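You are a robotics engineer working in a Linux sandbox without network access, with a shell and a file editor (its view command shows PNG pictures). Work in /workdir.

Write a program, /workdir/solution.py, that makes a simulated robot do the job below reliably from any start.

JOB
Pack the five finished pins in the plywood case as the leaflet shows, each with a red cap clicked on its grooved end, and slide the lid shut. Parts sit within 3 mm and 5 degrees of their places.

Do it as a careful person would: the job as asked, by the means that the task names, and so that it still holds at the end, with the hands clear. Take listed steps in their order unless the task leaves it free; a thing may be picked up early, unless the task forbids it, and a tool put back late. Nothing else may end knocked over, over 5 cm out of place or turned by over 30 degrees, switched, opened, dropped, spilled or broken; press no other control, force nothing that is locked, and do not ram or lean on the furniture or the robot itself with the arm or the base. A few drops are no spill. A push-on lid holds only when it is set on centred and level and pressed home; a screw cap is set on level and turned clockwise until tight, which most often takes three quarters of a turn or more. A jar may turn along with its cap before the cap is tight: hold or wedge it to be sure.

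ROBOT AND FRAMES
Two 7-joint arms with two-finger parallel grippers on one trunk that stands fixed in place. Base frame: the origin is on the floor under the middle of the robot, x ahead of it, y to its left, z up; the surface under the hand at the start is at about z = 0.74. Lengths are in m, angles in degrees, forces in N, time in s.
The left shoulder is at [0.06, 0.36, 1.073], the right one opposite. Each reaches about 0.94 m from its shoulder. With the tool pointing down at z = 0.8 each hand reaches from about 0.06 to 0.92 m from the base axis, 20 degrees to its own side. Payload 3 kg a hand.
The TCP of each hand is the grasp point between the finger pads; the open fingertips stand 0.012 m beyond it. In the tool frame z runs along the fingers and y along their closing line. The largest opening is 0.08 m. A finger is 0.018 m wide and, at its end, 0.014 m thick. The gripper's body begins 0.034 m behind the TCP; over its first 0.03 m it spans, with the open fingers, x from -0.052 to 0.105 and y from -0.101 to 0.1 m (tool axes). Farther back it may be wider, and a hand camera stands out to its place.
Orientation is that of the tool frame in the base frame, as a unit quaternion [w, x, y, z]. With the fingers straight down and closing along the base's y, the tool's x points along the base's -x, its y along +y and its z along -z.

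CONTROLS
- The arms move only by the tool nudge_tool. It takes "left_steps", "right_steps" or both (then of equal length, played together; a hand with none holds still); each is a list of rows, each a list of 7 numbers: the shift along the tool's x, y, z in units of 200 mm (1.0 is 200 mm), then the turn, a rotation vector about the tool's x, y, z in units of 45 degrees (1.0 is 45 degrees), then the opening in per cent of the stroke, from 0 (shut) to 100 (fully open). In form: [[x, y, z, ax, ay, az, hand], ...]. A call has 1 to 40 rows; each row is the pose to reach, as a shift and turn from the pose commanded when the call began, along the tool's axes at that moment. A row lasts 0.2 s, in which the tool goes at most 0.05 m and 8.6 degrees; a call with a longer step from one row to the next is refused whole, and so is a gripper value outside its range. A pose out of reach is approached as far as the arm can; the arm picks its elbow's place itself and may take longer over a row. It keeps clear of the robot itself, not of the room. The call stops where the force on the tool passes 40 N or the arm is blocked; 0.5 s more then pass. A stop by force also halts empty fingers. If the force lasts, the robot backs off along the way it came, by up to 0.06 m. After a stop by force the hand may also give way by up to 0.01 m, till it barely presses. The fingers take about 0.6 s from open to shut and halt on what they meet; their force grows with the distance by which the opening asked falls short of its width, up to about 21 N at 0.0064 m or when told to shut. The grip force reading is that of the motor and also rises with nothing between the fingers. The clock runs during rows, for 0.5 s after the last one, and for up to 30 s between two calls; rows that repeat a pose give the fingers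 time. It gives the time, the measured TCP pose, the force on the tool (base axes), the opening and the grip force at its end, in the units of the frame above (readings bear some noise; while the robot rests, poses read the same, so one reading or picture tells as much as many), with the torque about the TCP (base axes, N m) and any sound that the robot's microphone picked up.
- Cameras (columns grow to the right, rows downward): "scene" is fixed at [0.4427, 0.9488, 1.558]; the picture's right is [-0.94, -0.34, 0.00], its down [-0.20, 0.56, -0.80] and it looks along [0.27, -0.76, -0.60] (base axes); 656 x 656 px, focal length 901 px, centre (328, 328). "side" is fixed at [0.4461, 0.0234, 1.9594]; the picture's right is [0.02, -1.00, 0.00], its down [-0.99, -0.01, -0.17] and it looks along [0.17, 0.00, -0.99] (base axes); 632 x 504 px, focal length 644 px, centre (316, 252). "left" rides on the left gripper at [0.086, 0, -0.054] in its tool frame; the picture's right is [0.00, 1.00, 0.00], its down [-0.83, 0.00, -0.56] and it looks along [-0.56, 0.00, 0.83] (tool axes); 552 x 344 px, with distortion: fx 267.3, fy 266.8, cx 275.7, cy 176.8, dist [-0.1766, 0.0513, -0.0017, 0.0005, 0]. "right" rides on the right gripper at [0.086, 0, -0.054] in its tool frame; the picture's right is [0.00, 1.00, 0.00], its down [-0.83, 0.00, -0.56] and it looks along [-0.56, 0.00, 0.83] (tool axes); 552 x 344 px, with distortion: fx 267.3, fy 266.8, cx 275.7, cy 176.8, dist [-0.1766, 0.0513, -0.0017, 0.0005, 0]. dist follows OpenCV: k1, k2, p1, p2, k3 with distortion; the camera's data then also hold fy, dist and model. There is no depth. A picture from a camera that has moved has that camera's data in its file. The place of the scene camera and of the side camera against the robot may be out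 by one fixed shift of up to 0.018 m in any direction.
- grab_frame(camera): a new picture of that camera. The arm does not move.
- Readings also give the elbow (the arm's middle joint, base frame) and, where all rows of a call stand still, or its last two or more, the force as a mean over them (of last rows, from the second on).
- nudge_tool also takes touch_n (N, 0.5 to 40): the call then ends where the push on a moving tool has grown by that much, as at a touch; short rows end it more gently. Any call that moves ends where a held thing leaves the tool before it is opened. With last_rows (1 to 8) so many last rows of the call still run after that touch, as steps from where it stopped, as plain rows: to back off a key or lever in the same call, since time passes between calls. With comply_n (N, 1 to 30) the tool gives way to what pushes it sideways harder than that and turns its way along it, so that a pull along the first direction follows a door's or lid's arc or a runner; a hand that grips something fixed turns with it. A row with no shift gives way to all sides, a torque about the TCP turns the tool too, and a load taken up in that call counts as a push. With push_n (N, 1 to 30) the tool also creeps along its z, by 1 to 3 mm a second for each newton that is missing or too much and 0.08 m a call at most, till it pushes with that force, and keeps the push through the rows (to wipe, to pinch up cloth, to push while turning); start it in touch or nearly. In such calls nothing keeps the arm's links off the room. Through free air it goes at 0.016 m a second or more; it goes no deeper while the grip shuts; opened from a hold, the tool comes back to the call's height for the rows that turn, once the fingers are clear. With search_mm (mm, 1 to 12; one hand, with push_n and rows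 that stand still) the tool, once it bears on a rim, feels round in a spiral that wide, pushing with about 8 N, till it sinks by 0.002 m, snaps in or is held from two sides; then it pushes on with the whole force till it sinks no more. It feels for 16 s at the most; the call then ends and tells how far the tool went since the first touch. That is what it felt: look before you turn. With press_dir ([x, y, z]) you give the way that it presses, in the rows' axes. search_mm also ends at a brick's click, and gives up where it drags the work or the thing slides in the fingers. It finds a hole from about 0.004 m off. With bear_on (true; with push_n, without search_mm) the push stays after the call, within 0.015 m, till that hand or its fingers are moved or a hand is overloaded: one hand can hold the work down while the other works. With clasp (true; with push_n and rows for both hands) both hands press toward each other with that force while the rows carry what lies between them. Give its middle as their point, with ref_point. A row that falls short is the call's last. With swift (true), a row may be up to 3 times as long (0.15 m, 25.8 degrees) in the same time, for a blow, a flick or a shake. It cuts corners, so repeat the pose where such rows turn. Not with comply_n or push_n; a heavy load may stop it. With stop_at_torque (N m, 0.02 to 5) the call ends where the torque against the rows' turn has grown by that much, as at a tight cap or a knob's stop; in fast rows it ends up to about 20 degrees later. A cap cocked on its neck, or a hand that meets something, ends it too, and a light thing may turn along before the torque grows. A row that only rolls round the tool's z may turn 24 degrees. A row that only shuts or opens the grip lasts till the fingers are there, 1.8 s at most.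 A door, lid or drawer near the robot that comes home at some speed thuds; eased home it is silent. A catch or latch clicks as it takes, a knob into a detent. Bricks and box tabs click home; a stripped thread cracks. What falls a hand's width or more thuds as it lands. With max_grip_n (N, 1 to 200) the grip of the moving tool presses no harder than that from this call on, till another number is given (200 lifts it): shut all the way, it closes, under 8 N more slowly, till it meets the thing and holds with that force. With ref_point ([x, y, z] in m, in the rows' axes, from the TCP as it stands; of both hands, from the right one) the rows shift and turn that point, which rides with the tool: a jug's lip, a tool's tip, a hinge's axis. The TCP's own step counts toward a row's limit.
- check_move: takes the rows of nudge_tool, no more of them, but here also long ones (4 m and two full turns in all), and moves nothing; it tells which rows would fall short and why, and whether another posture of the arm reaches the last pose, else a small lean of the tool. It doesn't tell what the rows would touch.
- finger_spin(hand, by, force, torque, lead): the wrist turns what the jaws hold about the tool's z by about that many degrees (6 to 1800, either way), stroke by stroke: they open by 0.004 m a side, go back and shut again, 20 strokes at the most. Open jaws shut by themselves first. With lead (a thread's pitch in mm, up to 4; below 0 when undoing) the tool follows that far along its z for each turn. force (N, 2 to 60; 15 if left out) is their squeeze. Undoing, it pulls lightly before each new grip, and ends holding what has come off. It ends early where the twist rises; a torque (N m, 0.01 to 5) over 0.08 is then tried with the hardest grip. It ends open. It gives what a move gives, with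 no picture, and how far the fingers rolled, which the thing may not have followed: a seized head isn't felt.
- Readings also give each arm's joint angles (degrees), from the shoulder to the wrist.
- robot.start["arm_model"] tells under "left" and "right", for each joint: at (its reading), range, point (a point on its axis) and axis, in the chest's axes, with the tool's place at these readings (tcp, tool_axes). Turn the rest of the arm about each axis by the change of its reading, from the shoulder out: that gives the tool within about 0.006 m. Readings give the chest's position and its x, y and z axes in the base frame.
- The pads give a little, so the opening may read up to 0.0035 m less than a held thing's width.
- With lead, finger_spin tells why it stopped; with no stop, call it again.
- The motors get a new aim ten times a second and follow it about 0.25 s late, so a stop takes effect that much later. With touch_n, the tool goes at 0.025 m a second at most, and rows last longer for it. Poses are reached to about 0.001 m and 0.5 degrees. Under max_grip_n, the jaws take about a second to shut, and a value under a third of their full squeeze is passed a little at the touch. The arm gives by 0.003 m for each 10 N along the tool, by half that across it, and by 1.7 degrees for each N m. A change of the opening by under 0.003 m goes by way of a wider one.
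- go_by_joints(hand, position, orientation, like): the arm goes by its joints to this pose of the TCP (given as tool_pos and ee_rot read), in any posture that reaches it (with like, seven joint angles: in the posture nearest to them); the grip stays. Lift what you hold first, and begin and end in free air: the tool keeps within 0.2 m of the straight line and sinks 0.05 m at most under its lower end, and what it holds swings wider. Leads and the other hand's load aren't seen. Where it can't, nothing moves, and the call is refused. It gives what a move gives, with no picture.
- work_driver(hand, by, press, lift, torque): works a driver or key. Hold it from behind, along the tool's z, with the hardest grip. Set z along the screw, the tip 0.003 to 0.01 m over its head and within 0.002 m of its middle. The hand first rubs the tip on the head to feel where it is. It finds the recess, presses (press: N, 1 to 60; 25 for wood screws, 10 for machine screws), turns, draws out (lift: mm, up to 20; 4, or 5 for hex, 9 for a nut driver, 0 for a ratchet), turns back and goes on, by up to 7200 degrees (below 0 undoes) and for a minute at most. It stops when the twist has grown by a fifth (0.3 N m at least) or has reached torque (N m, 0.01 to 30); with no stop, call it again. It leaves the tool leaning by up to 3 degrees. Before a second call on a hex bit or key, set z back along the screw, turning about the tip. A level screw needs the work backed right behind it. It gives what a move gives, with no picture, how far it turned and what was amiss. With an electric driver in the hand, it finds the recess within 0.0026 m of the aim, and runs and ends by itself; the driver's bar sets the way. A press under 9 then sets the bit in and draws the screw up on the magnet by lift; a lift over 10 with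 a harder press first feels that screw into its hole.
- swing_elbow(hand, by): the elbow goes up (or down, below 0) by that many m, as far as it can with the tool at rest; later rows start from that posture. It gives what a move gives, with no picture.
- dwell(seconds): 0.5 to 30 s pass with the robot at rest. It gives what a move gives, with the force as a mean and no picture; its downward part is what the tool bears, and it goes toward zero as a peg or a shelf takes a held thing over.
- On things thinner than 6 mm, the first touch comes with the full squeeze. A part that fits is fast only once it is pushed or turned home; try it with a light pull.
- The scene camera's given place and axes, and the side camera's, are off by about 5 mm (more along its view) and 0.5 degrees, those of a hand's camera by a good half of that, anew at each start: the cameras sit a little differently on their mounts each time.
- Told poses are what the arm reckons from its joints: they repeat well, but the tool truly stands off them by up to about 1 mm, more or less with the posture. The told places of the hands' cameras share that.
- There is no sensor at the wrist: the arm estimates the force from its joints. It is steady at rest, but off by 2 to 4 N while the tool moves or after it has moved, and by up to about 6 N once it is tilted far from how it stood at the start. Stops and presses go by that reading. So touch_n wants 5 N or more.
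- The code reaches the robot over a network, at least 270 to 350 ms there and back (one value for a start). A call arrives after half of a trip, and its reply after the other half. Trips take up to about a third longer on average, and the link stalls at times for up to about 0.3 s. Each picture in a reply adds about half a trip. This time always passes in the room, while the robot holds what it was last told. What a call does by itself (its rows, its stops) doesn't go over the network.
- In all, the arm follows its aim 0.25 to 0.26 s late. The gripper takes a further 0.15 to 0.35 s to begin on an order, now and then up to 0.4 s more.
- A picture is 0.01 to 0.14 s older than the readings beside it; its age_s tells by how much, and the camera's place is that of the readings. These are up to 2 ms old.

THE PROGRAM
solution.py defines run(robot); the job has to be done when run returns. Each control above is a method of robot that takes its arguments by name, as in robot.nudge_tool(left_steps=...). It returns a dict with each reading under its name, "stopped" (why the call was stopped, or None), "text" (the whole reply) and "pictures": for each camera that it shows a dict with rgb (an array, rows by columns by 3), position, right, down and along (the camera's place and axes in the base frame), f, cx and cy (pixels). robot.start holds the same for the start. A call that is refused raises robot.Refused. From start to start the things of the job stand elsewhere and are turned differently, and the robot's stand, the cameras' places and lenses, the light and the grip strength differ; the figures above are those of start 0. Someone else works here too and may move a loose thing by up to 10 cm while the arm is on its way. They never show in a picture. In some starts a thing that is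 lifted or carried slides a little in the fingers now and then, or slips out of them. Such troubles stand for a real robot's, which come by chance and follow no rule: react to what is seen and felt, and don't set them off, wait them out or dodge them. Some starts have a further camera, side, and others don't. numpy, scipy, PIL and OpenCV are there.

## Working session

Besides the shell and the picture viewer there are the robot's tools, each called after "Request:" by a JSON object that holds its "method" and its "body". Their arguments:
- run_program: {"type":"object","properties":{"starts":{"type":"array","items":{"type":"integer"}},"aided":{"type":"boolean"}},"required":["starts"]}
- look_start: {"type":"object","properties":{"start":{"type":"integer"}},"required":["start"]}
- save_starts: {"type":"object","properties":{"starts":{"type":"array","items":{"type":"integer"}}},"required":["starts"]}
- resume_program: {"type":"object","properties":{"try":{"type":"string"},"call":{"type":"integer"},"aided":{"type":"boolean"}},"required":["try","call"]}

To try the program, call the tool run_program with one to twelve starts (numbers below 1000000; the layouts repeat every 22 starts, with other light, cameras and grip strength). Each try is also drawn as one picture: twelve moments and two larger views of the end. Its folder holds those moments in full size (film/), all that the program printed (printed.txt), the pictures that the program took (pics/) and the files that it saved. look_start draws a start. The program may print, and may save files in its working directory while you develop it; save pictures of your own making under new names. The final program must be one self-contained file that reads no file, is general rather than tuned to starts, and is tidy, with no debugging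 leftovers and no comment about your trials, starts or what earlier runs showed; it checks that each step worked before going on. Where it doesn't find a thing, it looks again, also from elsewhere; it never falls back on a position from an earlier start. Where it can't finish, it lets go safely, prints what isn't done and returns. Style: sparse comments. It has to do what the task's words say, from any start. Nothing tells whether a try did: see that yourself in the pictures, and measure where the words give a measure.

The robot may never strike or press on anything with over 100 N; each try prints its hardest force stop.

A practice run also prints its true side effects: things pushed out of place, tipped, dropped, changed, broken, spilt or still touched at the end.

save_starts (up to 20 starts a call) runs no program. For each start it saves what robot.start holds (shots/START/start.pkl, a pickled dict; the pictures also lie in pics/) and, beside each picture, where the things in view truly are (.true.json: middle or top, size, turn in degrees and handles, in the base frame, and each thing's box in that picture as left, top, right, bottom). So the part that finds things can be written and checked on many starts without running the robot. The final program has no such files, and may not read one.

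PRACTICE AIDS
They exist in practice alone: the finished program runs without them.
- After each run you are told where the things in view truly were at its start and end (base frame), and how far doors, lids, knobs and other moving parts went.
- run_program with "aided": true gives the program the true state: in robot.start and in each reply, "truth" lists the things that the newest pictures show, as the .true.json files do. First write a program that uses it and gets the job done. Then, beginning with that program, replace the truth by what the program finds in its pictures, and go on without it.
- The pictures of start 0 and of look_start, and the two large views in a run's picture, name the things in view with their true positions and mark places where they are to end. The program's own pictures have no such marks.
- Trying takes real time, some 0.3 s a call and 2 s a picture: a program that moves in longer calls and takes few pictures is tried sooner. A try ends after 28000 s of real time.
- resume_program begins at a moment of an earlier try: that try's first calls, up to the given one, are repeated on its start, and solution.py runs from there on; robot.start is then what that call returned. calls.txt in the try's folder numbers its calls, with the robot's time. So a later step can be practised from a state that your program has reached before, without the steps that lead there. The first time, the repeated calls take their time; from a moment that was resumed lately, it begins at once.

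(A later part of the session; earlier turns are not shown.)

```bash
cd /workdir && cat src/c_vision.py src/d_search.py src/d_stray.py
```

```text
# ---------------------------------------------------------------- vision

@dataclass(eq=False)
class Thing:
    kind: str
    pose: np.ndarray
    score: float = 0.0

    @property
    def shape(self):
        return SHAPES[self.kind]

    def cloud(self):
        return apply(self.pose, self.shape.cloud)

    def middle(self):
        return self.pose @ self.shape.middle

    def lowest(self):
        return apply(self.pose, self.shape.hull)[:, 2].min()

    def stands(self):
        return self.pose[2, 2] > 0.995 and abs(self.pose[2, 3] - TABLE) < 0.1


class Shot:
    """A hand camera's picture, with the place it was taken from."""

    def __init__(self, picture, tool, opening, mount):
        self.lens, self.tool = picture, tool
        self.fingers = [tool @ turn(z=side) @ shift(y=opening / 2) for side in (0, 180)]
        self.told = self.told_pose(picture)
        self.pose = self.told @ mount
        rgb = np.asarray(picture['rgb'], np.float32)
        self.linear = cv2.GaussianBlur((rgb / 255) ** 2.2, (0, 0), 0.5)
        self.log = np.log(cv2.GaussianBlur(rgb, (0, 0), 0.8) + 12)
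        du, dv = (cv2.Sobel(self.log, cv2.CV_32F, k, 1 - k, scale=1 / 8) for k in (1, 0))
        self.tensor = np.stack([(du * du).sum(2), (du * dv).sum(2), (dv * dv).sum(2)], -1)

    @staticmethod
    def told_pose(picture):
        pose = shift(*1000 * np.array(picture['position']))
        axes = np.array([picture['right'], picture['down'], picture['along']]).T
        pose[:3, :3] = Rotation.from_matrix(axes).as_matrix()
        return pose

    def pixels(self, local):
        lens = self.lens
        k1, k2, p1, p2, k3 = lens.get('dist', (0,) * 5)
        depth = np.maximum(local[..., 2], 1.0)
        x, y = np.clip(local[..., 0] / depth, -3, 3), np.clip(local[..., 1] / depth, -3, 3)
        r = x * x + y * y
        gain = 1 + r * (k1 + r * (k2 + r * k3))
        u = x * gain + 2 * p1 * x * y + p2 * (r + 2 * x * x)
        v = y * gain + 2 * p2 * x * y + p1 * (r + 2 * y * y)
        return np.stack([lens['f'] * u + lens['cx'], lens.get('fy', lens['f']) * v + lens['cy']], -1)

    def project(self, points):
        return self.pixels(apply(inv(self.pose), points))

    def sees(self, points, others=()):
        """Which points are in the picture and not behind the fingers or the other things."""
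        pixel = self.project(points)
        seen = np.all((pixel > 3) & (pixel < np.array(self.log.shape[1::-1]) - 4), axis=-1)
        for shape, pose in [(FINGER, f) for f in self.fingers] + [(t.shape, t.pose) for t in others]:
            seen &= ~shape.hides(apply(inv(pose), points), apply(inv(pose), self.pose[:3, 3]))
        return seen

    def cover_fingers(self, image, value):
        for finger in self.fingers:
            cv2.fillConvexPoly(image, cv2.convexHull(self.project(apply(finger, FINGER_CORNERS)).astype(np.int32)), value)
        return image

    def outline(self, shape, pose, others):
        """Visible edge points: place on the shape, pixel, normal, edge number, pixels per camera mm."""
        points, directions, edge = shape.outline(apply(inv(pose), self.pose[:3, 3]))
        seen = self.sees(apply(pose, points), others)
        to_camera = inv(self.pose) @ pose
        local = apply(to_camera, points[seen])
        pixel = self.pixels(local)
        slope = np.stack([(self.pixels(local + 0.01 * e) - pixel) / 0.01 for e in np.eye(3)], -1)
        tangent = unit(np.einsum('nij,nj->ni', slope, directions[seen] @ to_camera[:3, :3].T))
        return points[seen], pixel, tangent[:, ::-1] * [-1, 1], edge[seen], slope

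    def crispness(self, pixel, normal, plain):
        """From 0 to 1: how plainly an edge with that normal passes through each pixel."""
        uu, uv, vv = np.moveaxis(sample(self.tensor, pixel), -1, 0)
        across = uu * normal[..., 0] ** 2 + 2 * uv * normal[..., 0] * normal[..., 1] + vv * normal[..., 1] ** 2
        lead = np.sqrt(across.clip(0)) - np.sqrt((uu + vv - across).clip(0))
        return np.tanh(lead.clip(0) / plain)

    def nearest_edges(self, pixel, normal, reach):
        """How far along each normal the picture has an edge, and how much to trust it."""
        steps = np.arange(-reach - 1, reach + 1.01, 0.5)
        line = pixel[:, None] + steps[:, None] * normal[:, None]
        side = 1.2 * normal[:, None, ::-1] * [-1, 1]
        values = sum(sample(self.linear, line + k * side, cv2.INTER_CUBIC) for k in (-1, 0, 1)) / 3
        change = np.linalg.norm(values[:, 2:] - values[:, :-2], axis=2)
        contrast = change / (np.linalg.norm(values[:, 1:-1], axis=2) + 0.02)
        peak = (change[:, 1:-1] >= change[:, :-2]) & (change[:, 1:-1] > change[:, 2:])
        merit = peak * np.tanh(contrast[:, 1:-1] / 0.3) * np.exp(-(steps[2:-2] / reach) ** 2)
        rows, best = np.arange(len(pixel)), merit.argmax(1) + 1
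        a, b, c = (change[rows, best + k] for k in (-1, 0, 1))
        offset = steps[best + 1] + 0.25 * ((a - c) / np.minimum(a - 2 * b + c, -1e-9)).clip(-1, 1)
        return offset, (merit.max(1) > 0) * ((contrast[rows, best] - 0.03) / 0.15).clip(0, 1)


def sample(image, pixel, mode=cv2.INTER_LINEAR, outside=0.0):
    pixel = np.asarray(pixel, np.float32)
    if not pixel.size:
        return np.zeros(pixel.shape[:-1] + image.shape[2:], np.float32)
    sheet = pixel if pixel.ndim == 3 else pixel[None]
    return cv2.remap(image, sheet, None, mode, borderValue=outside).reshape(pixel.shape[:-1] + image.shape[2:])


def motion(points, slope, to_camera):
    """Pixels per mm and per degree of the shape's six motions, for each point."""
    linear = slope @ to_camera[:3, :3]
    return np.concatenate([linear, np.radians(np.cross(points[:, None], linear))], 2)


def support(shots, shape, pose, others=()):
    """From 0 to 1: how much of a shape's outline the pictures show."""
    values = np.concatenate([shot.crispness(*shot.outline(shape, pose, others)[1:3], shape.plain) for shot in shots])
    return float(values.mean()) if len(values) >= 12 else 0.0


def align(shots, shape, pose, spans, about, others):
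    """The best pose on a lattice that spans so far along each of the shape's motions."""
    views = []
    for shot in shots:
        points, pixel, normal, _, slope = shot.outline(shape, pose, others)
        if len(points) >= 12:
            pick = np.linspace(0, len(points) - 1, min(len(points), 160 // len(shots))).astype(int)
            rate = motion(apply(inv(about), points[pick]), slope[pick], inv(shot.pose) @ pose @ about)
            views.append((shot, pixel[pick], normal[pick], rate))
    if not views:
        return pose
    speed = np.percentile(np.linalg.norm(np.concatenate([view[3] for view in views]), axis=1), 85, axis=0)
    halves = np.array(spans) * speed / 1.5
    while np.prod(2 * np.ceil(halves) + 1) > 9000:
        halves *= 0.9
    steps = grid(*[np.linspace(-s, s, 2 * int(n) + 1) for s, n in zip(spans, np.ceil(halves))]).reshape(-1, 6)
    merit = np.mean([shot.crispness(pixel + (steps @ rate.reshape(-1, 6).T).reshape(len(steps), -1, 2), normal, shape.plain).mean(1)
                     for shot, pixel, normal, rate in views], axis=0)
    merit -= 0.02 * ((steps / (np.array(spans) + 1e-9)) ** 2).sum(1)
    return moved(pose, steps[merit.argmax()], about)


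def edge_equations(shot, shape, pose, reach, about, others):
    """Rates for the shape's and the camera's motions, the offsets to explain, and their weights."""
    points, pixel, normal, edge, slope = shot.outline(shape, pose, others)
    offset, trust = shot.nearest_edges(pixel, normal, reach)
    if reach < 3.5:
        gap = pixel[:, None] - pixel
        crowded = (np.abs(gap).max(2) < 3) & (edge[:, None] != edge) & (np.abs(normal @ normal.T) > 0.8)
        trust = trust * np.where(crowded.any(1), 0.1, 1)
    to_camera = inv(shot.pose) @ pose
    own = motion(apply(inv(about), points), slope, to_camera @ about)
    camera = -motion(apply(to_camera, points), slope, np.eye(4))
    return np.einsum('ni,nij->nj', normal, np.concatenate([own, camera], 2)), offset, trust


def robust_step(rates, offset, trust, give, strayed, scale):
    step, stiffness = np.zeros(len(give)), 1 / (np.array(give) + 1e-4) ** 2
    for _ in range(8):
        weight = 0.5 * trust / (1 + ((offset - rates @ step) / scale) ** 2) ** 2
        step = np.linalg.solve(rates.T @ (rates * weight[:, None]) + np.diag(stiffness),
                               rates.T @ (weight * offset) - stiffness * strayed)
        scale = max(0.8 * scale, 0.4)
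    return step


def fit(shots, kind, guess, give, spans=None, about=ORIGIN, others=()):
    """Lay a part's edges on the pictures'. give: how far each motion, in the frame about, may be off the guess."""
    shape = SHAPES[kind]
    pose = guess if spans is None else align(shots, shape, guess, spans, about, others)
    for reach in (4, 3, 2, 2):
        rates, offset, trust = map(np.concatenate, zip(*[edge_equations(s, shape, pose, reach, about, others) for s in shots]))
        strayed = untwist(inv(guess @ about) @ pose @ about)
        pose = moved(pose, robust_step(rates[:, :6], offset, trust, give, strayed, reach / 2), about)
    return Thing(kind, pose, support(shots, shape, pose, others))


def refit(shot, thing, slack, others):
    """A thing that may have slid or turned a little on what it lies on."""
    lengthwise = {'beech comb': 1, 'black comb': 1, 'capped pin': 2}.get(thing.kind)
    slides = [np.eye(3)[lengthwise] * by for by in (0, -10, 10, -20, 20)] if lengthwise else [np.zeros(3)]
    about, turns = inv(thing.pose) @ shift(*thing.middle()[:3, 3]), thing.kind != 'cap' or not thing.stands()
    seen = [fit([shot], thing.kind, thing.pose @ shift(*slide), (6, 6, 0, 0, 0, 4 * turns),
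                (slack, slack, 0, 0, 0, turns * slack / 2), about, others) for slide in slides]
    return max(seen, key=lambda found: found.score)


# Where to begin looking for a held part: slid along the pads, sunk, and swung about the closing line.
SLIPS = {'capped pin': (range(-24, 25, 6), [0], (0, -8, 8)), 'cap': ([0], (0, 4, 8), [0]), 'black comb': ([0], [0], (0, -6, 6)),
         'beech comb': ((-12, -6, 0, 6, 12), (0, 5), (0, -8, 8)), 'lid': ((-12, -6, 0, 6, 12), (0, 5), (0, -8, 8))}


def fit_held(shot, kind, grip):
    """A held part, and how far it has slid, sunk and swung in the fingers."""
    about, tries = inv(grip) @ shift(z=4), []
    give = (1.5, 0.6, 1.5, 1, 1, 0.5) if kind == 'cap' else (3, 0.6, 1.5, 1, 4, 0.5)
    for x, z, swing in product(*SLIPS[kind]):
        guess = moved(shot.tool @ grip, (x, 0, z, 0, swing, 0), about)
        seen = fit([shot], kind, guess, give, (give[0], 0.6, 2.5, 0, give[4], 0), about)
        tries.append((seen, np.abs(untwist(inv(shot.tool @ grip @ about) @ seen.pose @ about)[::2])))
    return max(tries, key=lambda pair: pair[0].score - pair[1] @ [1 / 600, 1 / 150, 1 / 400])


def calibrate(shots, pose, others=()):
    """The camera's error on its mount, from several pictures of the case at rest."""
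    shape, count, mount, level = SHAPES['case'], len(shots), np.eye(4), pose
    poses = [fit([s], 'case', pose, (20, 20, 10, 0.5, 0.5, 10), (12, 12, 9, 0, 0, 0), others=others).pose for s in shots]
    give = np.r_[50, 50, 0.3, 0, 0, 20, 3, 3, 6, 0.4, 0.4, 0.4, np.tile([0.25, 0.25, 0.25, 0.03, 0.03, 0.03], count)]
    for reach in (4, 3, 3, 2, 2):
        blocks = []
        for k, shot in enumerate(shots):
            rates, offset, trust = edge_equations(shot, shape, poses[k], reach, ORIGIN, others)
            offset = offset + rates[:, :6] @ untwist(inv(pose) @ poses[k])
            blocks.append((np.c_[rates, np.kron(np.eye(count)[k], rates[:, :6])], offset, trust))
        rates, offset, trust = (np.concatenate(part) for part in zip(*blocks))
        start = np.r_[np.zeros(12), np.concatenate([untwist(inv(pose) @ p) for p in poses])]
        strayed = np.r_[untwist(inv(level) @ pose), untwist(mount), np.zeros(6 * count)]
        step = start + robust_step(rates, offset - rates @ start, trust, give, strayed + start, reach / 2)
        pose, mount = pose @ twist(step[:6]), mount @ twist(step[6:12])
        poses = [pose @ twist(own) for own in step[12:].reshape(count, 6)]
        for shot in shots:
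            shot.pose = shot.told @ mount
    scatter = max(apart(pose, p) for p in poses)
    return mount, Thing('case', pose, min(support([s], shape, pose, others) for s in shots)), scatter


# ---------------------------------------------------------------- finding things that stand on the table

def table_colour(shot):
    points = grid(np.arange(550, 980, 10), np.arange(-450, 450, 10), [TABLE]).reshape(-1, 3)
    colours = sample(shot.log, shot.project(points[shot.sees(points)]))
    redness = colours[:, 0] - colours[:, 1]
    return np.median(colours[redness <= np.percentile(redness, 60)], axis=0)


def ramp(values, low, high):
    return ((values - low) / (high - low)).clip(0, 1)


def tinted(shot, table, tint):
    """From 0 to 1: how far each pixel has that tint against the table's colour; 0.5 behind the fingers."""
    r, g, b = np.moveaxis(shot.log - table, -1, 0)
    red = ramp(r - g, 0.55, 0.75)
    image = {'red': red, 'wood': ramp(r - b, 0.25, 0.42) * (1 - red),
             'black': ramp(b - g + (r - g) / 2, 0.07, 0.17) * ramp(-g, -0.35, -0.1) * (1 - red)}[tint]
    return shot.cover_fingers(np.ascontiguousarray(image, np.float32), 0.5)


def rectangles(shot, image, size, middle, radius, yaws):
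    """Poses at which a box of that size on the table would show as a patch of the image, best first."""
    n = int((radius + np.hypot(size[0], size[1]) / 2 + 12) / 2)
    axis = 2.0 * np.arange(-n, n + 1)
    levels = [sample(image, shot.project(grid(middle[0] + axis, middle[1] + axis, [TABLE + z])[:, :, 0]), outside=0.5)
              for z in (0, size[2])]
    found = []
    for yaw in yaws:
        c, s = np.cos(np.radians(yaw)), np.sin(np.radians(yaw))
        warp = np.array([[c, s, n * (1 - c - s)], [-s, c, n * (1 - c + s)]])
        turned = [cv2.warpAffine(level, warp, level.shape, flags=cv2.WARP_INVERSE_MAP | 1) for level in levels]
        sides = []
        for k in (0, 1):
            window = (3, 2 * int(0.22 * size[1 - k]) + 1)[::2 * k - 1]
            strip = np.minimum(*[cv2.blur(level, window) for level in turned])
            inner, outer = round(size[k] / 4 - 2), round(size[k] / 4 + 2.5)
            sides += [np.roll(strip, way * inner, k) - np.roll(strip, way * outer, k) for way in (-1, 1)]
        merit = 0.7 * np.mean(sides, 0) + 0.3 * np.min(sides, 0)
        for i, j in np.argwhere((merit > 0.27) & (merit >= cv2.dilate(merit, np.ones((7, 7))))):
            x, y = c * axis[i] - s * axis[j], s * axis[i] + c * axis[j]
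            if np.hypot(x, y) < radius:
                found.append((merit[i, j], middle[0] + x, middle[1] + y, yaw))
    poses = []
    for _, x, y, yaw in sorted(found, reverse=True):
        if not any(covers(pose, size, (x, y, TABLE), 6) for pose in poses):
            poses.append(on_table(x, y, yaw))
    return poses


def covers(pose, size, points, margin):
    """Whether any of the points lies over a footprint grown by the margin."""
    return bool((np.abs(apply(inv(pose), points)[..., :2]) < np.array(size[:2]) / 2 + margin).all(-1).any())


Search = namedtuple('Search', 'tint size yaws least')
SEARCHES = {
    'case': Search('wood', (176, 190, 50), range(-56, 57, 4), 0.6),
    'lid': Search('wood', (167, 179, 4), range(-60, 61, 4), 0.65),
    'block': Search('wood', (70, 230, 32), range(-60, 61, 4), 0.6),
    'beech comb': Search('wood', (12, 169, 15), range(-90, 90, 3), 0.55),
    'black comb': Search('black', (12, 169, 17), range(-90, 90, 3), 0.58),
    'cap': Search('red', (15, 15, 18), (0,), 0.75),
    'capped pin': Search('red', None, None, 0.55),
}
ON_TABLE = (6, 6, 0, 0, 0, 4)


def find(shot, table, kind, middle, radius, others=()):
    """The things of a kind that stand on the table within the radius, best first."""
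    search, found = SEARCHES[kind], []
    spans = (3, 3, 0, 0, 0, 0) if kind == 'cap' else (4, 5, 0, 0, 0, 2)
    give = ON_TABLE if kind != 'cap' else (6, 6, 0, 0, 0, 0)
    for guess in rectangles(shot, tinted(shot, table, search.tint), search.size, middle, radius, search.yaws)[:9]:
        place = guess[:3, 3]
        if not (500 < place[0] < 1000) or any(covers(t.pose, t.shape.size, place, 3) for t in [*others, *found]):
            continue
        if shot.sees(apply(guess, SHAPES[kind].cloud), others).mean() < 0.6:
            continue
        thing = fit([shot], kind, guess, give, spans, others=others)
        if thing.score > search.least:
            found.append(thing)
    return sorted(found, key=lambda thing: -thing.score)


# ---------------------------------------------------------------- finding things that have fallen

# Frames on each part's long edges, the rolls about them to try, and points that have the part's tint.
Stray = namedtuple('Stray', 'edges rolls probes')
STRAYS = {
    'cap': Stray((), (), [(0, 0, 9)]),
    'capped pin': Stray([shift(6, 0, 76) @ turn(x=way) for way in (90, -90)], range(0, 360, 30), [(0, 0, 140), (0, 0, 148)]),
    'lid': Stray([turn(z=side) @ shift(89.5 if side % 180 else 83.5, 0, PLATE) @ turn(z=way)
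                  for side in (0, 90, 180, 270) for way in (0, 180)], range(-30, 31, 2), corners((-60, 60), (-60, 60), [PLATE])),
    **{kind: Stray([shift(x, 0, z) for x in (-6, 6) for z in (0, SHAPES[kind].size[2])], range(0, 360, 15),
                   corners([0], (-76, -48, -16, 16, 48, 76), [9])) for kind in ('beech comb', 'black comb')},
}


class Clues:
    """What a picture shows near a place, apart from the things that are known."""

    def __init__(self, shot, table, kind, place, known):
        self.eye, self.shape, self.probes = shot.pose[:3, 3], SHAPES[kind], STRAYS[kind].probes
        free = np.ones(shot.log.shape[:2], np.float32)
        for thing in known:
            _, pixel, normal, _, _ = shot.outline(thing.shape, thing.pose, ())
            strokes = pixel[:, None] + [[-3], [3]] * (normal[:, ::-1] * [-1, 1])[:, None]
            cv2.polylines(free, strokes.round().astype(np.int32), False, 0, 3)
            if thing.shape.size[0] < 20 and len(pixel):
                cv2.fillConvexPoly(free, cv2.convexHull(pixel.round().astype(np.int32)), 0)
        shot.cover_fingers(free, 0)
        self.shot = copy(shot)
        self.shot.tensor = cv2.GaussianBlur(shot.tensor * free[..., None], (0, 0), 0.7)
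        self.tint = tinted(shot, table, SEARCHES[kind].tint)
        self.plane = grid(*[place[k] + np.arange(-220, 221) for k in (0, 1)], [place[2]])[:, :, 0]
        self.log, self.free, self.blobs = (sample(image, shot.project(self.plane)) for image in (shot.log, free, free * self.tint))

    def lifted(self, points, heights):
        """Where the rays through points pass the heights."""
        return self.eye + (points - self.eye) * ((heights - self.eye[2]) / (points[..., 2] - self.eye[2]))[..., None]

    def long_edges(self):
        edges = cv2.Canny((60 * (self.log - 2)).clip(0, 255).astype(np.uint8), 10, 24) * (self.free > 0.99)
        lines = cv2.HoughLinesP(edges, 1, np.pi / 360, 30, minLineLength=50, maxLineGap=18)
        ends = [self.plane[[a, b], [c, d]] for c, a, d, b in (() if lines is None else lines[:, 0])]
        return sorted(ends, key=lambda pair: -np.linalg.norm(pair[1] - pair[0]))[:30]

    def spots(self):
        _, _, stats, centres = cv2.connectedComponentsWithStats((self.blobs > 0.7).astype(np.uint8))
        return [self.plane[round(row), round(column)] for (column, row), area in zip(centres, stats[:, 4]) if 60 < area < 1500]

    def shows(self, points, ahead):
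        """How plainly edges run from the points toward those ahead, as a mean along each row."""
        pixel = self.shot.project(points)
        normal = unit(self.shot.project(ahead) - pixel)[..., ::-1] * [-1, 1]
        return self.shot.crispness(pixel, normal, self.shape.plain).mean(-1)

    def rate(self, poses):
        tint = sample(self.tint, self.shot.project(apply(poses, self.probes))).mean(-1)
        if self.shape.turned:
            x, y, _ = apply(inv(poses), [self.eye])[:, 0].T
            poses = poses @ twist(np.degrees(np.arctan2(y, x))[:, None] * np.eye(6)[5])
        points, directions = self.shape.wire()
        return self.shows(apply(poses, points), apply(poses, points + 0.1 * directions)) * (0.3 + 0.7 * tint)


def edges_in_space(clues, heights):
    """The ends of long edges that several pictures agree on, best first."""
    pairs, parts, found = grid(heights, heights).reshape(-1, 2), np.linspace(0, 1, 14)[:, None], []
    for clue in clues:
        for ends in clue.long_edges():
            lines = clue.lifted(ends, pairs)
            points = lines[:, :1] + parts * (lines[:, 1:] - lines[:, :1])
            merit = sum(other.shows(points[:, :-1], points[:, 1:]) for other in clues if other is not clue)
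            merit *= np.linalg.norm(ends[1] - ends[0]).clip(0, 150) ** 0.5
            for _ in range(2):
                best = merit.argmax()
                found.append((merit[best], lines[best]))
                merit = merit * (np.abs(pairs - pairs[best]).max(1) > 9)
    return [line for _, line in sorted(found, key=lambda pair: -pair[0])[:20]]


def likely_poses(clues, kind, place):
    """Stacks of poses, each of which would account for one edge or one spot of colour."""
    heights, stray = place[2] + np.arange(-30, 55, 2.5), STRAYS[kind]
    if kind == 'cap':
        lying = np.array([ORIGIN] + [turn(z=yaw) @ turn(y=90) for yaw in range(0, 180, 15)]) @ shift(z=-9)
        for clue in clues:
            for spot in clue.spots():
                yield np.concatenate([shift(*centre) @ lying for centre in clue.lifted(spot, heights)])
        return
    for start, end in edges_in_space(clues, heights):
        slack = max(0, 85 - np.linalg.norm(end - start) / 2) + 10
        steps = grid([0], np.arange(-slack, slack, 4), [0], [0], stray.rolls, [0]).reshape(-1, 6)
        yield np.concatenate([spanning(start, end) @ twist(steps) @ inv(edge) for edge in stray.edges])


def hollowness(shots, pose, others):
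    """How much darker a cap's upper end is in its middle than at its rim, in the picture that faces it most."""
    top = pose @ shift(z=18)
    facing = [apply(inv(top), shot.pose[:3, 3]) for shot in shots]
    shot, eye = max(zip(shots, facing), key=lambda pair: unit(pair[1])[2] * pair[0].sees(top[None, :3, 3], others)[0])
    rim, middle = (sample(shot.log, shot.project(apply(top, drum(radius, [0]))))[:, 0].mean() for radius in (7, 2.5))
    return (rim - middle - 0.15) * max(0.0, unit(eye)[2])


def squared(kind, pose):
    """The pose that looks the same and that plans expect; exactly on the table if the part stands there."""
    if SHAPES[kind].turned:
        pose = pose @ turn(z=bearing(pose[2]) if abs(pose[2, 2]) < 0.9 else -heading(pose))
    elif kind != 'lid' and pose[1, 1] < 0:
        pose = pose @ turn(z=180)
    level = pose[2, 2] > (0.9 if kind == 'cap' else 0.99) and abs(pose[2, 3] - TABLE) < 3
    return on_table(*pose[:2, 3], heading(pose)) if level else pose


def find_stray(shots, table, kind, place, known):
    """A part that lies anyhow near a place, from several pictures; None if it is not there."""
    clues, shape, guesses = [Clues(shot, table, kind, place, known) for shot in shots], SHAPES[kind], []
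    for poses in likely_poses(clues, kind, place):
        poses = poses[apply(poses, shape.wire()[0])[..., 2].min(1) > TABLE - 6]
        if len(poses):
            merit = np.mean([clue.rate(poses) for clue in clues], axis=0)
            guesses += [(merit[k], poses[k]) for k in np.argsort(-merit)[:3]]
    guesses, found = [guess for _, guess in sorted(guesses, key=lambda pair: -pair[0])[:14]], []
    if SEARCHES[kind].size:
        guesses += [thing.pose for shot in shots for thing in find(shot, table, kind, place, 200, known)[:1]]
    for guess in guesses:
        swing = 20 if kind == 'cap' else 4
        thing = fit(shots, kind, guess, (4, 4, 4, swing, 12, 0 if shape.turned else 4), (2, 2, 2, 0, 0, 0), shape.middle, known)
        novel = np.mean([clue.rate(thing.pose[None])[0] for clue in clues])
        if thing.score > SEARCHES[kind].least and novel > 0.2 and thing.lowest() > TABLE - 4:
            found.append((thing.score + novel, thing))
    if not found:
        return None
    thing = max(found, key=lambda pair: pair[0])[1]
    if kind == 'cap':
        flipped = moved(thing.pose, (0, 0, 0, 180, 0, 0), shape.middle)
        thing.pose = min((thing.pose, flipped), key=lambda pose: hollowness(shots, pose, known))
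    return Thing(kind, squared(kind, thing.pose), thing.score)
```

```bash
cd /workdir && cat src/e_arm.py src/f_bench.py
```

```text
# ---------------------------------------------------------------- the arms

class Setback(Exception):
    """A step went wrong in a way that another attempt may mend; it may put a thing's place in doubt."""

    def __init__(self, reason, doubted=None):
        super().__init__(reason)
        self.doubted = doubted


class Impasse(Exception):
    """The job cannot go on."""


@dataclass
class Load:
    """What a hand holds: its pose in the tool's frame, its width, and the hand's angle from its top."""
    kind: str
    grip: np.ndarray
    width: float
    side: float = 0.0

    def from_top(self):
        return abs(self.side) < 15


HAND_BOXES = [((-24, -102, -50), (24, 102, -34)), ((-35, -104, -130), (35, 104, -50)), ((-53, -25, -130), (0, 25, -55)),
              ((0, -22, -130), (106, 22, -34)), ((-60, -60, -270), (60, 60, -130))]
FINGER_STEPS = [(15, -6, 12), (19, -12, -6), (23, -18, -12), (27, -34, -18)]
WRIST_BACK, WRIST_ASIDE, EASY_STRETCH, FULL_STRETCH = 207.0, 88.0, 692.0, 711.0


def hand_boxes(opening):
    return np.array(HAND_BOXES + [((-9.5, low, z0), (9.5, low + thick, z1)) for thick, z0, z1 in FINGER_STEPS
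                                  for low in (opening / 2, -opening / 2 - thick)])


def clearance(tool, opening, points):
    """The least distance from the hand to the points."""
    points = points[np.linalg.norm(points - apply(tool, (0, 0, -90)), axis=1) < 180]
    if not len(points):
        return np.inf
    low, high = np.moveaxis(hand_boxes(opening)[:, :, None], 1, 0)
    local = apply(inv(tool), points)
    beyond = np.maximum(low - local, local - high)
    return float((np.linalg.norm(beyond.clip(0), axis=2) + beyond.max(2).clip(None, 0)).min())


def over_table(tool, opening):
    """The height of the hand's lowest point."""
    return tool[2, 3] - TABLE + (hand_boxes(opening) * tool[2, :3]).min(1).sum(1).min()


class Arm:
    def __init__(self, robot, side):
        self.robot, self.side, self.sign = robot, side, 1 if side == 'left' else -1
        self.model, self.chest = robot.start['arm_model'][side], shift(*1000 * np.array(robot.start['chest position']))
        self.chest[:3, :3] = np.array(robot.start['chest axes']).T
        self.shoulder = apply(self.chest, 1000 * np.array(self.model['point'][0]))
        self.mount, self.table, self.load, self.jaws = ORIGIN, None, None, 80.0
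        self.read(robot.start)
        self.camera = inv(self.tool) @ Shot.told_pose(robot.start['pictures'].get(side) or self.picture())

    def read(self, reply):
        w, x, y, z = reply[self.side + '_ee_rot']
        self.tool = shift(*1000 * np.array(reply[self.side + '_tool_pos']))
        self.tool[:3, :3] = Rotation.from_quat([x, y, z, w]).as_matrix()
        self.opening, self.joints = 1000 * reply[self.side + '_width'], np.array(reply[self.side + '_joint angles'])
        self.stopped, self.heard = reply.get('stopped'), str(reply.get('heard') or '')
        if self.load and self.opening < self.load.width - 3.5:
            fallen, self.load = self.held(), None
            raise Setback(f'the {fallen.kind} left the fingers', fallen)

    def held(self):
        return Thing(self.load.kind, self.tool @ self.load.grip)

    def holding(self, pose):
        """The tool's pose that puts the load at a pose."""
        return pose @ inv(self.load.grip)

    def picture(self):
        return self.robot.grab_frame(camera=self.side)['pictures'][self.side]

    def look(self):
        picture = self.picture()
        self.tool = Shot.told_pose(picture) @ inv(self.camera)
        shot = Shot(picture, self.tool, self.opening, self.mount)
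        if self.table is None:
            self.table = table_colour(shot)
        return shot

    def stretch(self, tool):
        """How far the wrist has to be from the shoulder for a pose."""
        x, y, z = apply(inv(tool), self.shoulder)
        return float(np.hypot(np.hypot(x, y) - WRIST_ASIDE, z + WRIST_BACK))

    def inward(self, tool):
        """How far a slanted tool points to the inside of the way from the shoulder to the wrist."""
        return self.sign * (self.outward(tool) - bearing(tool[:, 2]))

    def outward(self, tool):
        return bearing(apply(tool, (0, 0, -WRIST_BACK)) - self.shoulder)

    def reaches(self, tool, stretch=EASY_STRETCH + 6):
        if tool[2, 2] > -0.55 or self.stretch(tool) > stretch or tool[2, 2] > -0.8 and abs(self.inward(tool)) > 45:
            return False
        return -195 < self.sign * (self.yaw_and_lean(tool)[0] - self.outward(tool)) < 105

    def wound_up(self):
        return bool(np.abs(self.joints[[0, 2]]).max() > 70)

    def play(self, steps, **options):
        rows = [[*map(float, step / [200, 200, 200, 45, 45, 45]), self.jaws / 0.8] for step in steps]
        try:
            self.read(self.robot.nudge_tool(**{self.side + '_steps': rows}, **options))
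        except self.robot.Refused as refusal:
            raise Setback(f'the {self.side} arm refused a move ({refusal})') from None

    def move(self, *poses, step=42.0, touch=None, **options):
        """Go straight through the poses. False if a touch that was felt for ended it."""
        path, last = [], self.tool
        for pose in poses:
            gap = untwist(inv(last) @ pose)
            count = int(max(np.linalg.norm(gap[:3]) / step, np.linalg.norm(gap[3:]) / 7.5)) + 1
            path += [blend(last, pose, (k + 1) / count) for k in range(count)]
            last = pose
        if touch:
            options['touch_n'] = touch
        else:
            path += [last] * 2
        while path:
            steps = [untwist(inv(self.tool) @ pose) for pose in path[:40]]
            count = next((k for k, s in enumerate(steps) if np.linalg.norm(s[3:]) > 160), len(steps))
            self.play(steps[:count], **options)
            if self.stopped and touch:
                return False
            miss = untwist(inv(self.tool) @ path[count - 1])
            if self.stopped or np.linalg.norm(miss[:3]) > 7 or np.linalg.norm(miss[3:]) > 4:
                raise Setback(f'the {self.side} arm did not get there ({self.stopped})')
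            path = path[count:]
        return True

    def settle(self, goal, within=0.3):
        for _ in range(4):
            miss = untwist(inv(self.tool) @ goal)
            if np.linalg.norm(miss[:2]) < within and abs(miss[2]) < 3 * within and np.abs(miss[3:]).max() < within:
                return
            self.move(goal, step=15)

    def set_jaws(self, opening):
        self.jaws = min(float(opening), 80.0)
        if opening:
            self.load = None
        self.play([np.zeros(6)])

    def close_on(self, load):
        self.set_jaws(0)
        if abs(self.opening - load.width + 0.5) > 2:
            raise Setback(f'the fingers did not close on the {load.kind}')
        self.load = load

    def let_go(self, wider, back=40.0):
        self.set_jaws(self.opening + wider)
        self.move(self.tool @ shift(z=-15), self.within_reach(self.tool @ shift(z=-back)), step=20)

    def within_reach(self, pose):
        inward = unit(np.r_[(self.shoulder - pose[:3, 3])[:2], 0])
        return shift(*1.3 * inward * max(0.0, self.stretch(pose) - FULL_STRETCH + 8)) @ pose

    def rise(self, level):
        if self.tool[2, 3] < level - 1:
            self.move(self.within_reach(raised(self.tool, level - self.tool[2, 3])))

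    def yaw_and_lean(self, tool):
        """A pose as a yaw within the wrist's range and a lean from pointing down."""
        up = -tool[:3, 2]
        lean = unit(np.cross([0, 0, 1], up)) * np.degrees(np.arccos(up[2].clip(-1, 1)))
        middle = -60 * self.sign
        return (heading(turn(*-lean) @ tool @ DOWN) - middle + 180) % 360 - 180 + middle, lean

    def travel(self, goal, level):
        """Up to the level, across with the wrist turning the way it can, and down to the goal."""
        start, end = (pose[:3, 3].clip([-np.inf, -np.inf, level], None) for pose in (self.tool, goal))
        (yaw0, lean0), (yaw1, lean1) = self.yaw_and_lean(self.tool), self.yaw_and_lean(goal)
        parts = np.linspace(0, 1, int(abs(yaw1 - yaw0) / 60) + 2)
        across = [at(start + t * (end - start), turn(*lean0 + t * (lean1 - lean0)) @ turn(z=yaw0 + t * (yaw1 - yaw0)) @ DOWN)
                  for t in parts]
        self.move(*map(self.within_reach, across[int(self.tool[2, 3] >= level):]), goal)

    def forward(self, joints):
        pose = shift(*1000 * np.array(self.model['tcp']))
        pose[:3, :3] = np.array(self.model['tool_axes']).T
        for point, axis, change in list(zip(self.model['point'], self.model['axis'], joints - self.model['at']))[::-1]:
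            hinge = shift(*1000 * np.array(point))
            pose = hinge @ turn(*change * unit(np.array(axis))) @ inv(hinge) @ pose
        return self.chest @ pose

    def swing(self, goal, posture, hops=2):
        """Change the arm's posture by its joints, in hops along the straight way to the goal."""
        start, first = self.tool[:3, 3], self.joints
        for part in np.arange(1, hops + 1) / hops:
            like = first + part * (np.array(posture) - first)
            pose = goal if part == 1 else at(start + part * (goal[:3, 3] - start), self.forward(like))
            x, y, z, w = Rotation.from_matrix(pose[:3, :3]).as_quat()
            try:
                self.read(self.robot.go_by_joints(hand=self.side, position=(pose[:3, 3] / 1000).tolist(),
                                                  orientation=[w, x, y, z], like=like.tolist()))
            except self.robot.Refused as refusal:
                if hops > 4:
                    raise Setback(f'the {self.side} arm cannot change its posture ({refusal})') from None
                return self.swing(goal, posture, hops + 1)
            if self.stopped:
                raise Setback(f'the {self.side} arm did not get there ({self.stopped})')


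# ---------------------------------------------------------------- what is where

def pin_seat(y):
    return shift(-76, y, PIN_LEVEL) @ turn(y=90) @ turn(z=180)


KIT = {'case': 1, 'block': 1, 'lid': 1, 'beech comb': 2, 'black comb': 2, 'cap': 5, 'capped pin': 5}
HOLES, NOTCHES = HOLE_PITCH * np.arange(2, -3, -1), PITCH * np.array([2, -2, 1, -1, 0])
SEATS = {'beech comb': FLOOR, 'black comb': 27.0}
# The parts in the leaflet's order, with their poses in the case's frame.
SEATING = [*[Thing('beech comb', shift(x, 0, SEATS['beech comb'])) for x in (SLOT_X, -SLOT_X)],
           *[Thing('capped pin', pin_seat(y)) for y in NOTCHES],
           *[Thing('black comb', shift(x, 0, SEATS['black comb'])) for x in (SLOT_X, -SLOT_X)],
           Thing('lid', shift(INNER_X - 83.5, 0, LEDGE))]
# How a packed part is fitted, and how far it may seem off its seat: along and about its own axes.
Check = namedtuple('Check', 'give spans limits least')
COMB_CHECK = Check((0.3, 0.7, 6, 4, 0.5, 0.2), (0, 0, 8, 6, 0, 0), (3, 3, 2.2, 2.2, 5, 5), 0.55)
CHECKS = {'beech comb': COMB_CHECK, 'black comb': COMB_CHECK,
          'capped pin': Check((1, 2, 4, 1, 1, 0), (0, 0, 5, 0, 0, 0), (2.5, 2.5, 4.5, 3, 3, 9), 0.65),
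          'lid': Check((6, 1, 1, 0.5, 0.5, 0.5), (8, 0, 0, 0, 0, 0), (2.5, 3, 3, 3, 3, 3), 0.65)}


class Bench:
    """The loose things, the pins left in the block and the parts packed in the case."""

    def __init__(self):
        self.loose, self.packed, self.drawn, self.capped = [], [], 0, False

    def all(self, kind):
        return [thing for thing in self.loose if thing.kind == kind]

    def one(self, kind):
        return self.all(kind)[0]

    def todo(self):
        return [part for part in SEATING if part not in self.packed]

    def hole(self, number):
        return self.one('block').pose @ shift(0, HOLES[number], PIN_FOOT)

    def pins(self):
        return [Thing('capped pin' if self.capped and k == self.drawn else 'pin', self.hole(k))
                for k in range(self.drawn, len(HOLES)) if self.all('block')]

    def around(self, thing=None):
        contents = [Thing(part.kind, case.pose @ part.pose) for case in self.all('case') for part in self.packed if part is not thing]
        return [other for other in self.loose if other is not thing] + self.pins() + contents

    def cloud(self, thing=None):
        return np.concatenate([np.zeros((0, 3))] + [other.cloud() for other in self.around(thing)])

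    def level(self, start, end):
        """A height at which a hand clears everything between two poses."""
        points = self.cloud()
        way = np.linspace(start[:2, 3], end[:2, 3], 12)
        near = np.linalg.norm(points[:, None, :2] - way, axis=2).min(1) < 150
        return points[near, 2].max(initial=TABLE) + 60

    def missing(self, kind):
        """How many of a kind are not accounted for, with both hands empty."""
        in_use = {'cap': self.drawn + self.capped, 'capped pin': len(HOLES) - self.drawn}.get(kind, 0)
        return KIT[kind] - in_use - sum(thing.kind == kind for thing in self.loose + self.packed)

    def collect(self, shot, table, kinds):
        for kind in filter(self.missing, kinds):
            self.loose += find(shot, table, kind, (740, shot.pose[1, 3] / 2), 380, self.around())[:self.missing(kind)]

    def confirm(self, arm, thing, slack=4.0, shot=None):
        """Correct a thing's place by a picture; a Setback if it is not there or thereabouts."""
        shot, least = shot or arm.look(), SEARCHES[thing.kind].least
        held = [arm.held()] if arm.load else []
        seen = [refit(shot, thing, slack, self.around(thing) + held)]
        if seen[0].score < least + 0.15 and thing.stands():
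            seen += find(shot, arm.table, thing.kind, thing.pose[:2, 3], 120, [t for t in self.loose if t is not thing])[:1]
        best = max(seen, key=lambda found: found.score)
        if best.score < least:
            raise Setback(f'the {thing.kind} is not where it was', thing)
        thing.pose = best.pose

    def offset(self, shots, part):
        """How far a part is seen off its seat in the case; far off if it is not seen there."""
        check, seat, middle = CHECKS[part.kind], self.one('case').pose @ part.pose, part.shape.middle
        seen = fit(shots, part.kind, seat, check.give, check.spans, middle, self.around(part))
        return untwist(inv(seat @ middle) @ seen.pose @ middle) if seen.score > check.least else np.full(6, np.inf)

    def sits(self, shots, part):
        return bool(np.all(np.abs(self.offset(shots, part)) < CHECKS[part.kind].limits))

    def claim(self, shots, kind):
        """Enter a missing part that is seen in its seat, back in its hole or on its pin. False if there is none."""
        for part in self.todo()[:1]:
            if part.kind == kind and self.sits(shots, part):
                self.packed.append(part)
                return True
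        if kind == 'capped pin' and not self.capped:
            pin = fit(shots, kind, self.hole(self.drawn - 1), (1, 1, 1, 1.5, 1.5, 0), (0, 0, 0, 2, 2, 0), others=self.around())
            if pin.score > 0.7:
                self.drawn, self.capped = self.drawn - 1, True
                return True
        if kind == 'cap' and self.pins() and not self.capped:
            home = self.hole(self.drawn) @ shift(z=CAPPED_LENGTH - 18)
            cap = fit(shots, kind, home @ shift(z=7), (2, 2, 6, 3, 3, 0), (2, 2, 8, 0, 0, 0), others=self.loose)
            if cap.score > SEARCHES[kind].least:
                self.capped = bool(cap.pose[2, 3] < home[2, 3] + 1.5)
                self.loose += [] if self.capped else [Thing(kind, squared(kind, cap.pose))]
                return True
        return False
```

```bash
cd /workdir && cat src/g_plans.py
```

```text
# ---------------------------------------------------------------- plans

Hold = namedtuple('Hold', 'cost tool opening load')
Grasp = namedtuple('Grasp', 'merit arm thing hold')
HOOK_DEPTH, HOOK_GAP = 6.5, 2.5
PIN_GRIP = shift(z=7) @ turn(y=90) @ shift(z=-82)
BY_END = 1.5 * PITCH


def across(arm, x, y, z):
    """The tool pointing down, closing along x, with its camera on the arm's own side."""
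    return shift(x, y, z) @ turn(z=-90 * arm.sign) @ DOWN


def comb_load(arm, kind, offset=PITCH / 2, side=0):
    shape = SHAPES[kind]
    width, height = shape.size[[2, 0] if side % 180 else [0, 2]]
    return Load(kind, inv(shape.middle @ turn(y=side) @ across(arm, 0, offset * arm.sign, height / 2 + 2)), width, side)


def holds(arm, kind):
    """Ways to hold a thing, with the open tool's pose in its frame."""
    if kind == 'cap':
        for yaw, side, opening in product(range(-180, 180, 15), (0, 12, -12, *range(30, 331, 15)), (38, 27)):
            tool = shift(z=9) @ turn(z=yaw) @ turn(y=side) @ DOWN @ shift(z=-8)
            cost = abs(yaw + 15) / 60 + abs(side) / 3 if side < 15 else 15 + side / 5
            yield Hold(cost + 2 * (opening < 30), tool, opening, Load(kind, inv(tool), 17.0, side))
    elif kind == 'capped pin':
        for flip, slide, pitch, roll, opening in product((0, 180), (0, 7, 14), (0, 12, -12), range(-27, 28, 9), (34, 24, 19)):
            grip = shift(z=7) @ turn(y=pitch) @ turn(z=flip) @ shift(x=slide, z=-7) @ PIN_GRIP
            cost = flip / 90 + slide / 10 + abs(pitch) / 3 + abs(roll) / 6 + (34 - opening) / 5
            yield Hold(cost, turn(z=roll) @ inv(grip), opening, Load(kind, grip, 12.0))
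    elif kind in SEATS:
        for side, offset in product((0, 90, -90, 180), (PITCH / 2, BY_END, -PITCH / 2)):
            load = comb_load(arm, kind, offset, side)
            cost = 15 + 15 * (offset != BY_END) if side else abs(offset - PITCH / 2) / 6
            for flip, lean, wider in product((0, 180), (0, 4, -4, 8, -8), (20, 9)):
                tool = turn(z=flip) @ inv(load.grip) @ moved(ORIGIN, (0, 0, 0, lean, 0, 0), shift(z=8))
                yield Hold(cost + abs(lean) / 3 + 2 * (wider < 10), tool, load.width + wider, load)
    else:
        x, z, opening, width = {'case': (-83.6, 48, 32, 8.75), 'lid': (HANDLE_X, 20, 40, 16.0)}[kind]
        yield Hold(0, across(arm, x, 0, z), opening, Load(kind, inv(across(arm, x, 0, z)), width))


@lru_cache(None)
def ranked_holds(arm, kind):
    return sorted(holds(arm, kind), key=lambda hold: hold.cost)


def best_grasp(arm, thing, obstacles, shunned=()):
    """The roomiest grasp in reach, or None. Tool poses that have failed are shunned."""
    best = None
    for hold in ranked_holds(arm, thing.kind):
        if best and 10 - hold.cost <= best.merit:
            break
        tool = thing.pose @ hold.tool
        if abs(tool[2, 1]) > 0.5 or not arm.reaches(tool) or over_table(tool, hold.opening) < 0.5:
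            continue
        room = min(clearance(tool @ shift(z=-back), hold.opening, obstacles) for back in (0, 20))
        merit = min(room, 10) - hold.cost - 6 * sum(np.all(gaps(tool, pose) < 8) for pose in shunned)
        if room > 1 and (not best or merit > best.merit):
            best = Grasp(merit, arm, thing, hold)
    return best


def pin_release(y):
    """Where a pin is let go. By the walls the hand leans inward, and the pin rolls down the notch."""
    outer = np.sign(y) * (abs(y) > 1.5 * PITCH)
    return shift(0, -3.5 * outer, 2 + 2 * abs(outer)) @ pin_seat(y) @ turn(z=18 * outer)


def work_tools(left, right):
    """The poses, in the case's frame, that ask most of each arm."""
    return ([(left, pin_release(y) @ inv(PIN_GRIP)) for y in NOTCHES[:4]]
            + [(arm, shift(SLOT_X, 0, SEATS[kind]) @ inv(comb_load(arm, kind).grip))
               for arm, kind in ((left, 'black comb'), (right, 'beech comb'))])


def workable(bench, tools, pose, slack=0.0):
    if abs(heading(pose)) > 25 + slack or any(arm.stretch(pose @ tool) > EASY_STRETCH - 4 + slack for arm, tool in tools):
        return False
    pins = np.concatenate([np.zeros((0, 3))] + [pin.cloud() for pin in bench.pins()])
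    return all(clearance(pose @ tool, 16, pins) >= 14 - slack for _, tool in tools)


def in_the_way(things, start, end, margin=6):
    """The things that hinder the case's slide or would be boxed in by it."""
    size, way = SHAPES['case'].size, [slid(start, end, part) for part in (0.2, 0.4, 0.6, 0.8)]
    return [thing for thing in things if any(covers(pose, size, thing.cloud(), margin) for pose in way)
            or covers(end, size, thing.cloud(), 42 if thing.kind == 'cap' else margin + 4)]


def work_place(bench, tools):
    """Where both arms reach all of the case, and the things that have to make way."""
    case, best = bench.one('case'), (1e4, None, None)
    others = [thing for thing in bench.loose if thing is not case]
    places = [on_table(*place) for place in product(range(630, 731, 10), range(-120, 61, 10), range(-24, 25, 6))]
    efforts = [np.abs(untwist(inv(pose) @ case.pose)) @ [0.25, 0.5, 0, 0, 0, 1.5] for pose in places]
    for effort, pose in sorted(zip(efforts, places), key=lambda pair: pair[0]):
        if effort < best[0] and workable(bench, tools, pose):
            blockers = in_the_way(others, case.pose, pose)
            cost = effort + sum({'block': 1e4, 'lid': 200}.get(thing.kind, 60) for thing in blockers)
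            best = min(best, (cost, pose, blockers), key=lambda plan: plan[0])
    if best[1] is None:
        raise Setback('there is no room for the case within reach')
    return best[1:]


def attitudes(load):
    """Orientations of the tool for putting a load down, with their costs: level, and right side up if it can."""
    for azimuth, pitch in product(range(-180, 180, 15), (0, 12, -12, 30, 42, 54)):
        tool = pitched(azimuth, pitch)
        pose = tool @ load.grip
        if load.kind == 'cap':
            cost = 20 * np.degrees(np.arccos(pose[2, 2].clip(-1, 1))) + (0 if load.from_top() else 2 * abs(azimuth))
        elif load.kind == 'capped pin':
            cost = 900 * abs(pose[2, 2]) + 90 * abs(pose[1, 2])
        else:
            cost = 900 * abs(pose[2, 1]) + (abs(heading(pose)) if load.kind == 'lid' else 60 * abs(pose[0, 1]))
        yield cost + abs(pitch), tool


def free_spot(bench, arm, case_goal):
    """The tool's pose that leaves its load out of the case's way, where it can be taken again."""
    load, obstacles = arm.load, np.r_[bench.cloud(), Thing('case', case_goal).cloud()]
    taken = cKDTree(obstacles[:, :2])
    spots = grid(range(560, 831, 15), range(-60 if load.kind == 'cap' else -480, 481, 15)).reshape(-1, 2)
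    plans = [(cost + np.linalg.norm(spot - arm.tool[:2, 3]) + 12 * max(0.0, 45 - room), spot, tool)
             for cost, tool in sorted(attitudes(load), key=lambda pair: pair[0])[:24]
             for spot, room in zip(spots, taken.query(spots)[0]) if room > 22]
    for margin, (_, spot, tool) in product((30, 15), sorted(plans, key=lambda plan: plan[0])):
        part = Thing(load.kind, tool @ load.grip)
        tool = shift(*spot - part.middle()[:2, 3], TABLE - part.lowest()) @ tool
        tool = raised(tool, max(0.0, 1 - over_table(tool, load.width + 10)))
        part.pose = tool @ load.grip
        if (part.cloud()[:, 0].min() > 545 and taken.query(part.cloud()[:, :2])[0].min() > margin
                and (tool[2, 2] < -0.8 or spot[0] < 610) and arm.reaches(tool, EASY_STRETCH)
                and not in_the_way([part], bench.one('case').pose, case_goal) and clearance(tool, 38, obstacles) > 5):
            return tool
    raise Setback(f'there is no room for the {load.kind}')


def meeting(giver, taker):
    """The two tools' poses and the taker's load for passing a comb on, a quarter turn nearer to a hold from the top."""
    kind, plans = giver.load.kind, []
    for yaw, side, flip in product((0, 180), (0, 90, -90), (0, 180)):
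        giving = turn(x=-45 * giver.sign) @ turn(z=yaw) @ DOWN
        giving = shift(*np.array([580, 0, TABLE + 190]) - (giving @ giver.load.grip)[:3, 3]) @ giving
        load = comb_load(taker, kind, BY_END, side)
        taking = giving @ giver.load.grip @ turn(z=flip) @ inv(load.grip)
        if taking[2, 2] < -0.5 and taking[1, 2] * giver.sign > 0.5 and apart(giving, taking) > BY_END:
            plans.append((abs(side), giving, taking, load))
    return min(plans, key=lambda plan: plan[0])[1:]


def footing(bar):
    """The frame on the table under a comb or a lying pin, with y along it."""
    along = bar.pose[:, 2 if bar.kind == 'capped pin' else 1]
    return on_table(*bar.middle()[:2, 3], bearing(along) % 180 - 90)


def hook(bar, along, skew, pitch, gap=0.0):
    """Open fingers swung forward, their tips behind a bar's top edge; with a skew, only the farther one."""
    back, _, top = apply(inv(footing(bar)), bar.cloud()).max(0) if bar.kind in SEATS else (5, 0, 11)
    edge = footing(bar) @ shift(back + gap, along, top)
    return edge @ pitched(skew, pitch) @ shift(9, -40 * np.sign(skew), HOOK_DEPTH / np.cos(np.radians(pitch)) - 12)


def best_hook(arm, bar, obstacles):
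    """The easiest hook. At a pitch over 42 degrees the wrist would come down on things."""
    spots = (-12, 12, -48, 48) if bar.kind == 'beech comb' else (0, -12, 12, -28, 28, -48, 48)
    ways = [*product((0, -16, 16, -28, 28), [0], (30, 36, 42)), *product(spots, (-20, 20, -28, 28, -36, 36), (36, 42))]
    plans = []
    for along, skew, pitch in ways:
        tool = hook(bar, along, skew, pitch, HOOK_GAP)
        if arm.stretch(tool) <= FULL_STRETCH and arm.inward(tool) < 27 and clearance(tool, 80, obstacles) > 0.5:
            strain = max(0.0, arm.stretch(tool) - EASY_STRETCH) ** 2 / 8 + max(0.0, arm.inward(tool) - 10)
            plans.append((strain + abs(along) * (0.7 if skew else 0.15) + abs(skew) / 3 + pitch / 10, along, skew, pitch))
    if not plans:
        raise Setback(f'the {bar.kind} is out of reach', bar)
    return min(plans)[1:]


def dragged(bar, move):
    """A bar after a move that is given in its footing."""
    return Thing(bar.kind, footing(bar) @ move @ inv(footing(bar)) @ bar.pose)


def rake_goal(arm, bar, along, obstacles):
    """The move that brings a bar to a near place on the robot's side where it can be grasped."""
    foot, best = footing(bar), (-np.inf, None)
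    for x, y, yaw in product(range(10, 161, 5), (0, -20, 20), (0, -8, 8, -16, 16)):
        cost = x / 15 + abs(y) / 20 + abs(yaw) / 10
        if max(abs(y), abs(yaw)) > x / 3 or 10 - cost < best[0]:
            continue
        move = inv(foot) @ shift(-x, y) @ foot @ turn(z=yaw)
        there = dragged(bar, move)
        if covers(foot @ move, (12, 169), obstacles, 4) or clearance(hook(there, along, 0, 30), 80, obstacles) <= 3:
            continue
        grasp = best_grasp(arm, Thing(bar.kind, shift(x=4) @ there.pose), obstacles)
        if grasp and grasp.merit - cost > best[0] and best_grasp(arm, there, obstacles):
            best = (grasp.merit - cost, move)
    if best[1] is None:
        raise Setback(f'there is no room for the {bar.kind} within reach', bar)
    return best[1]
```

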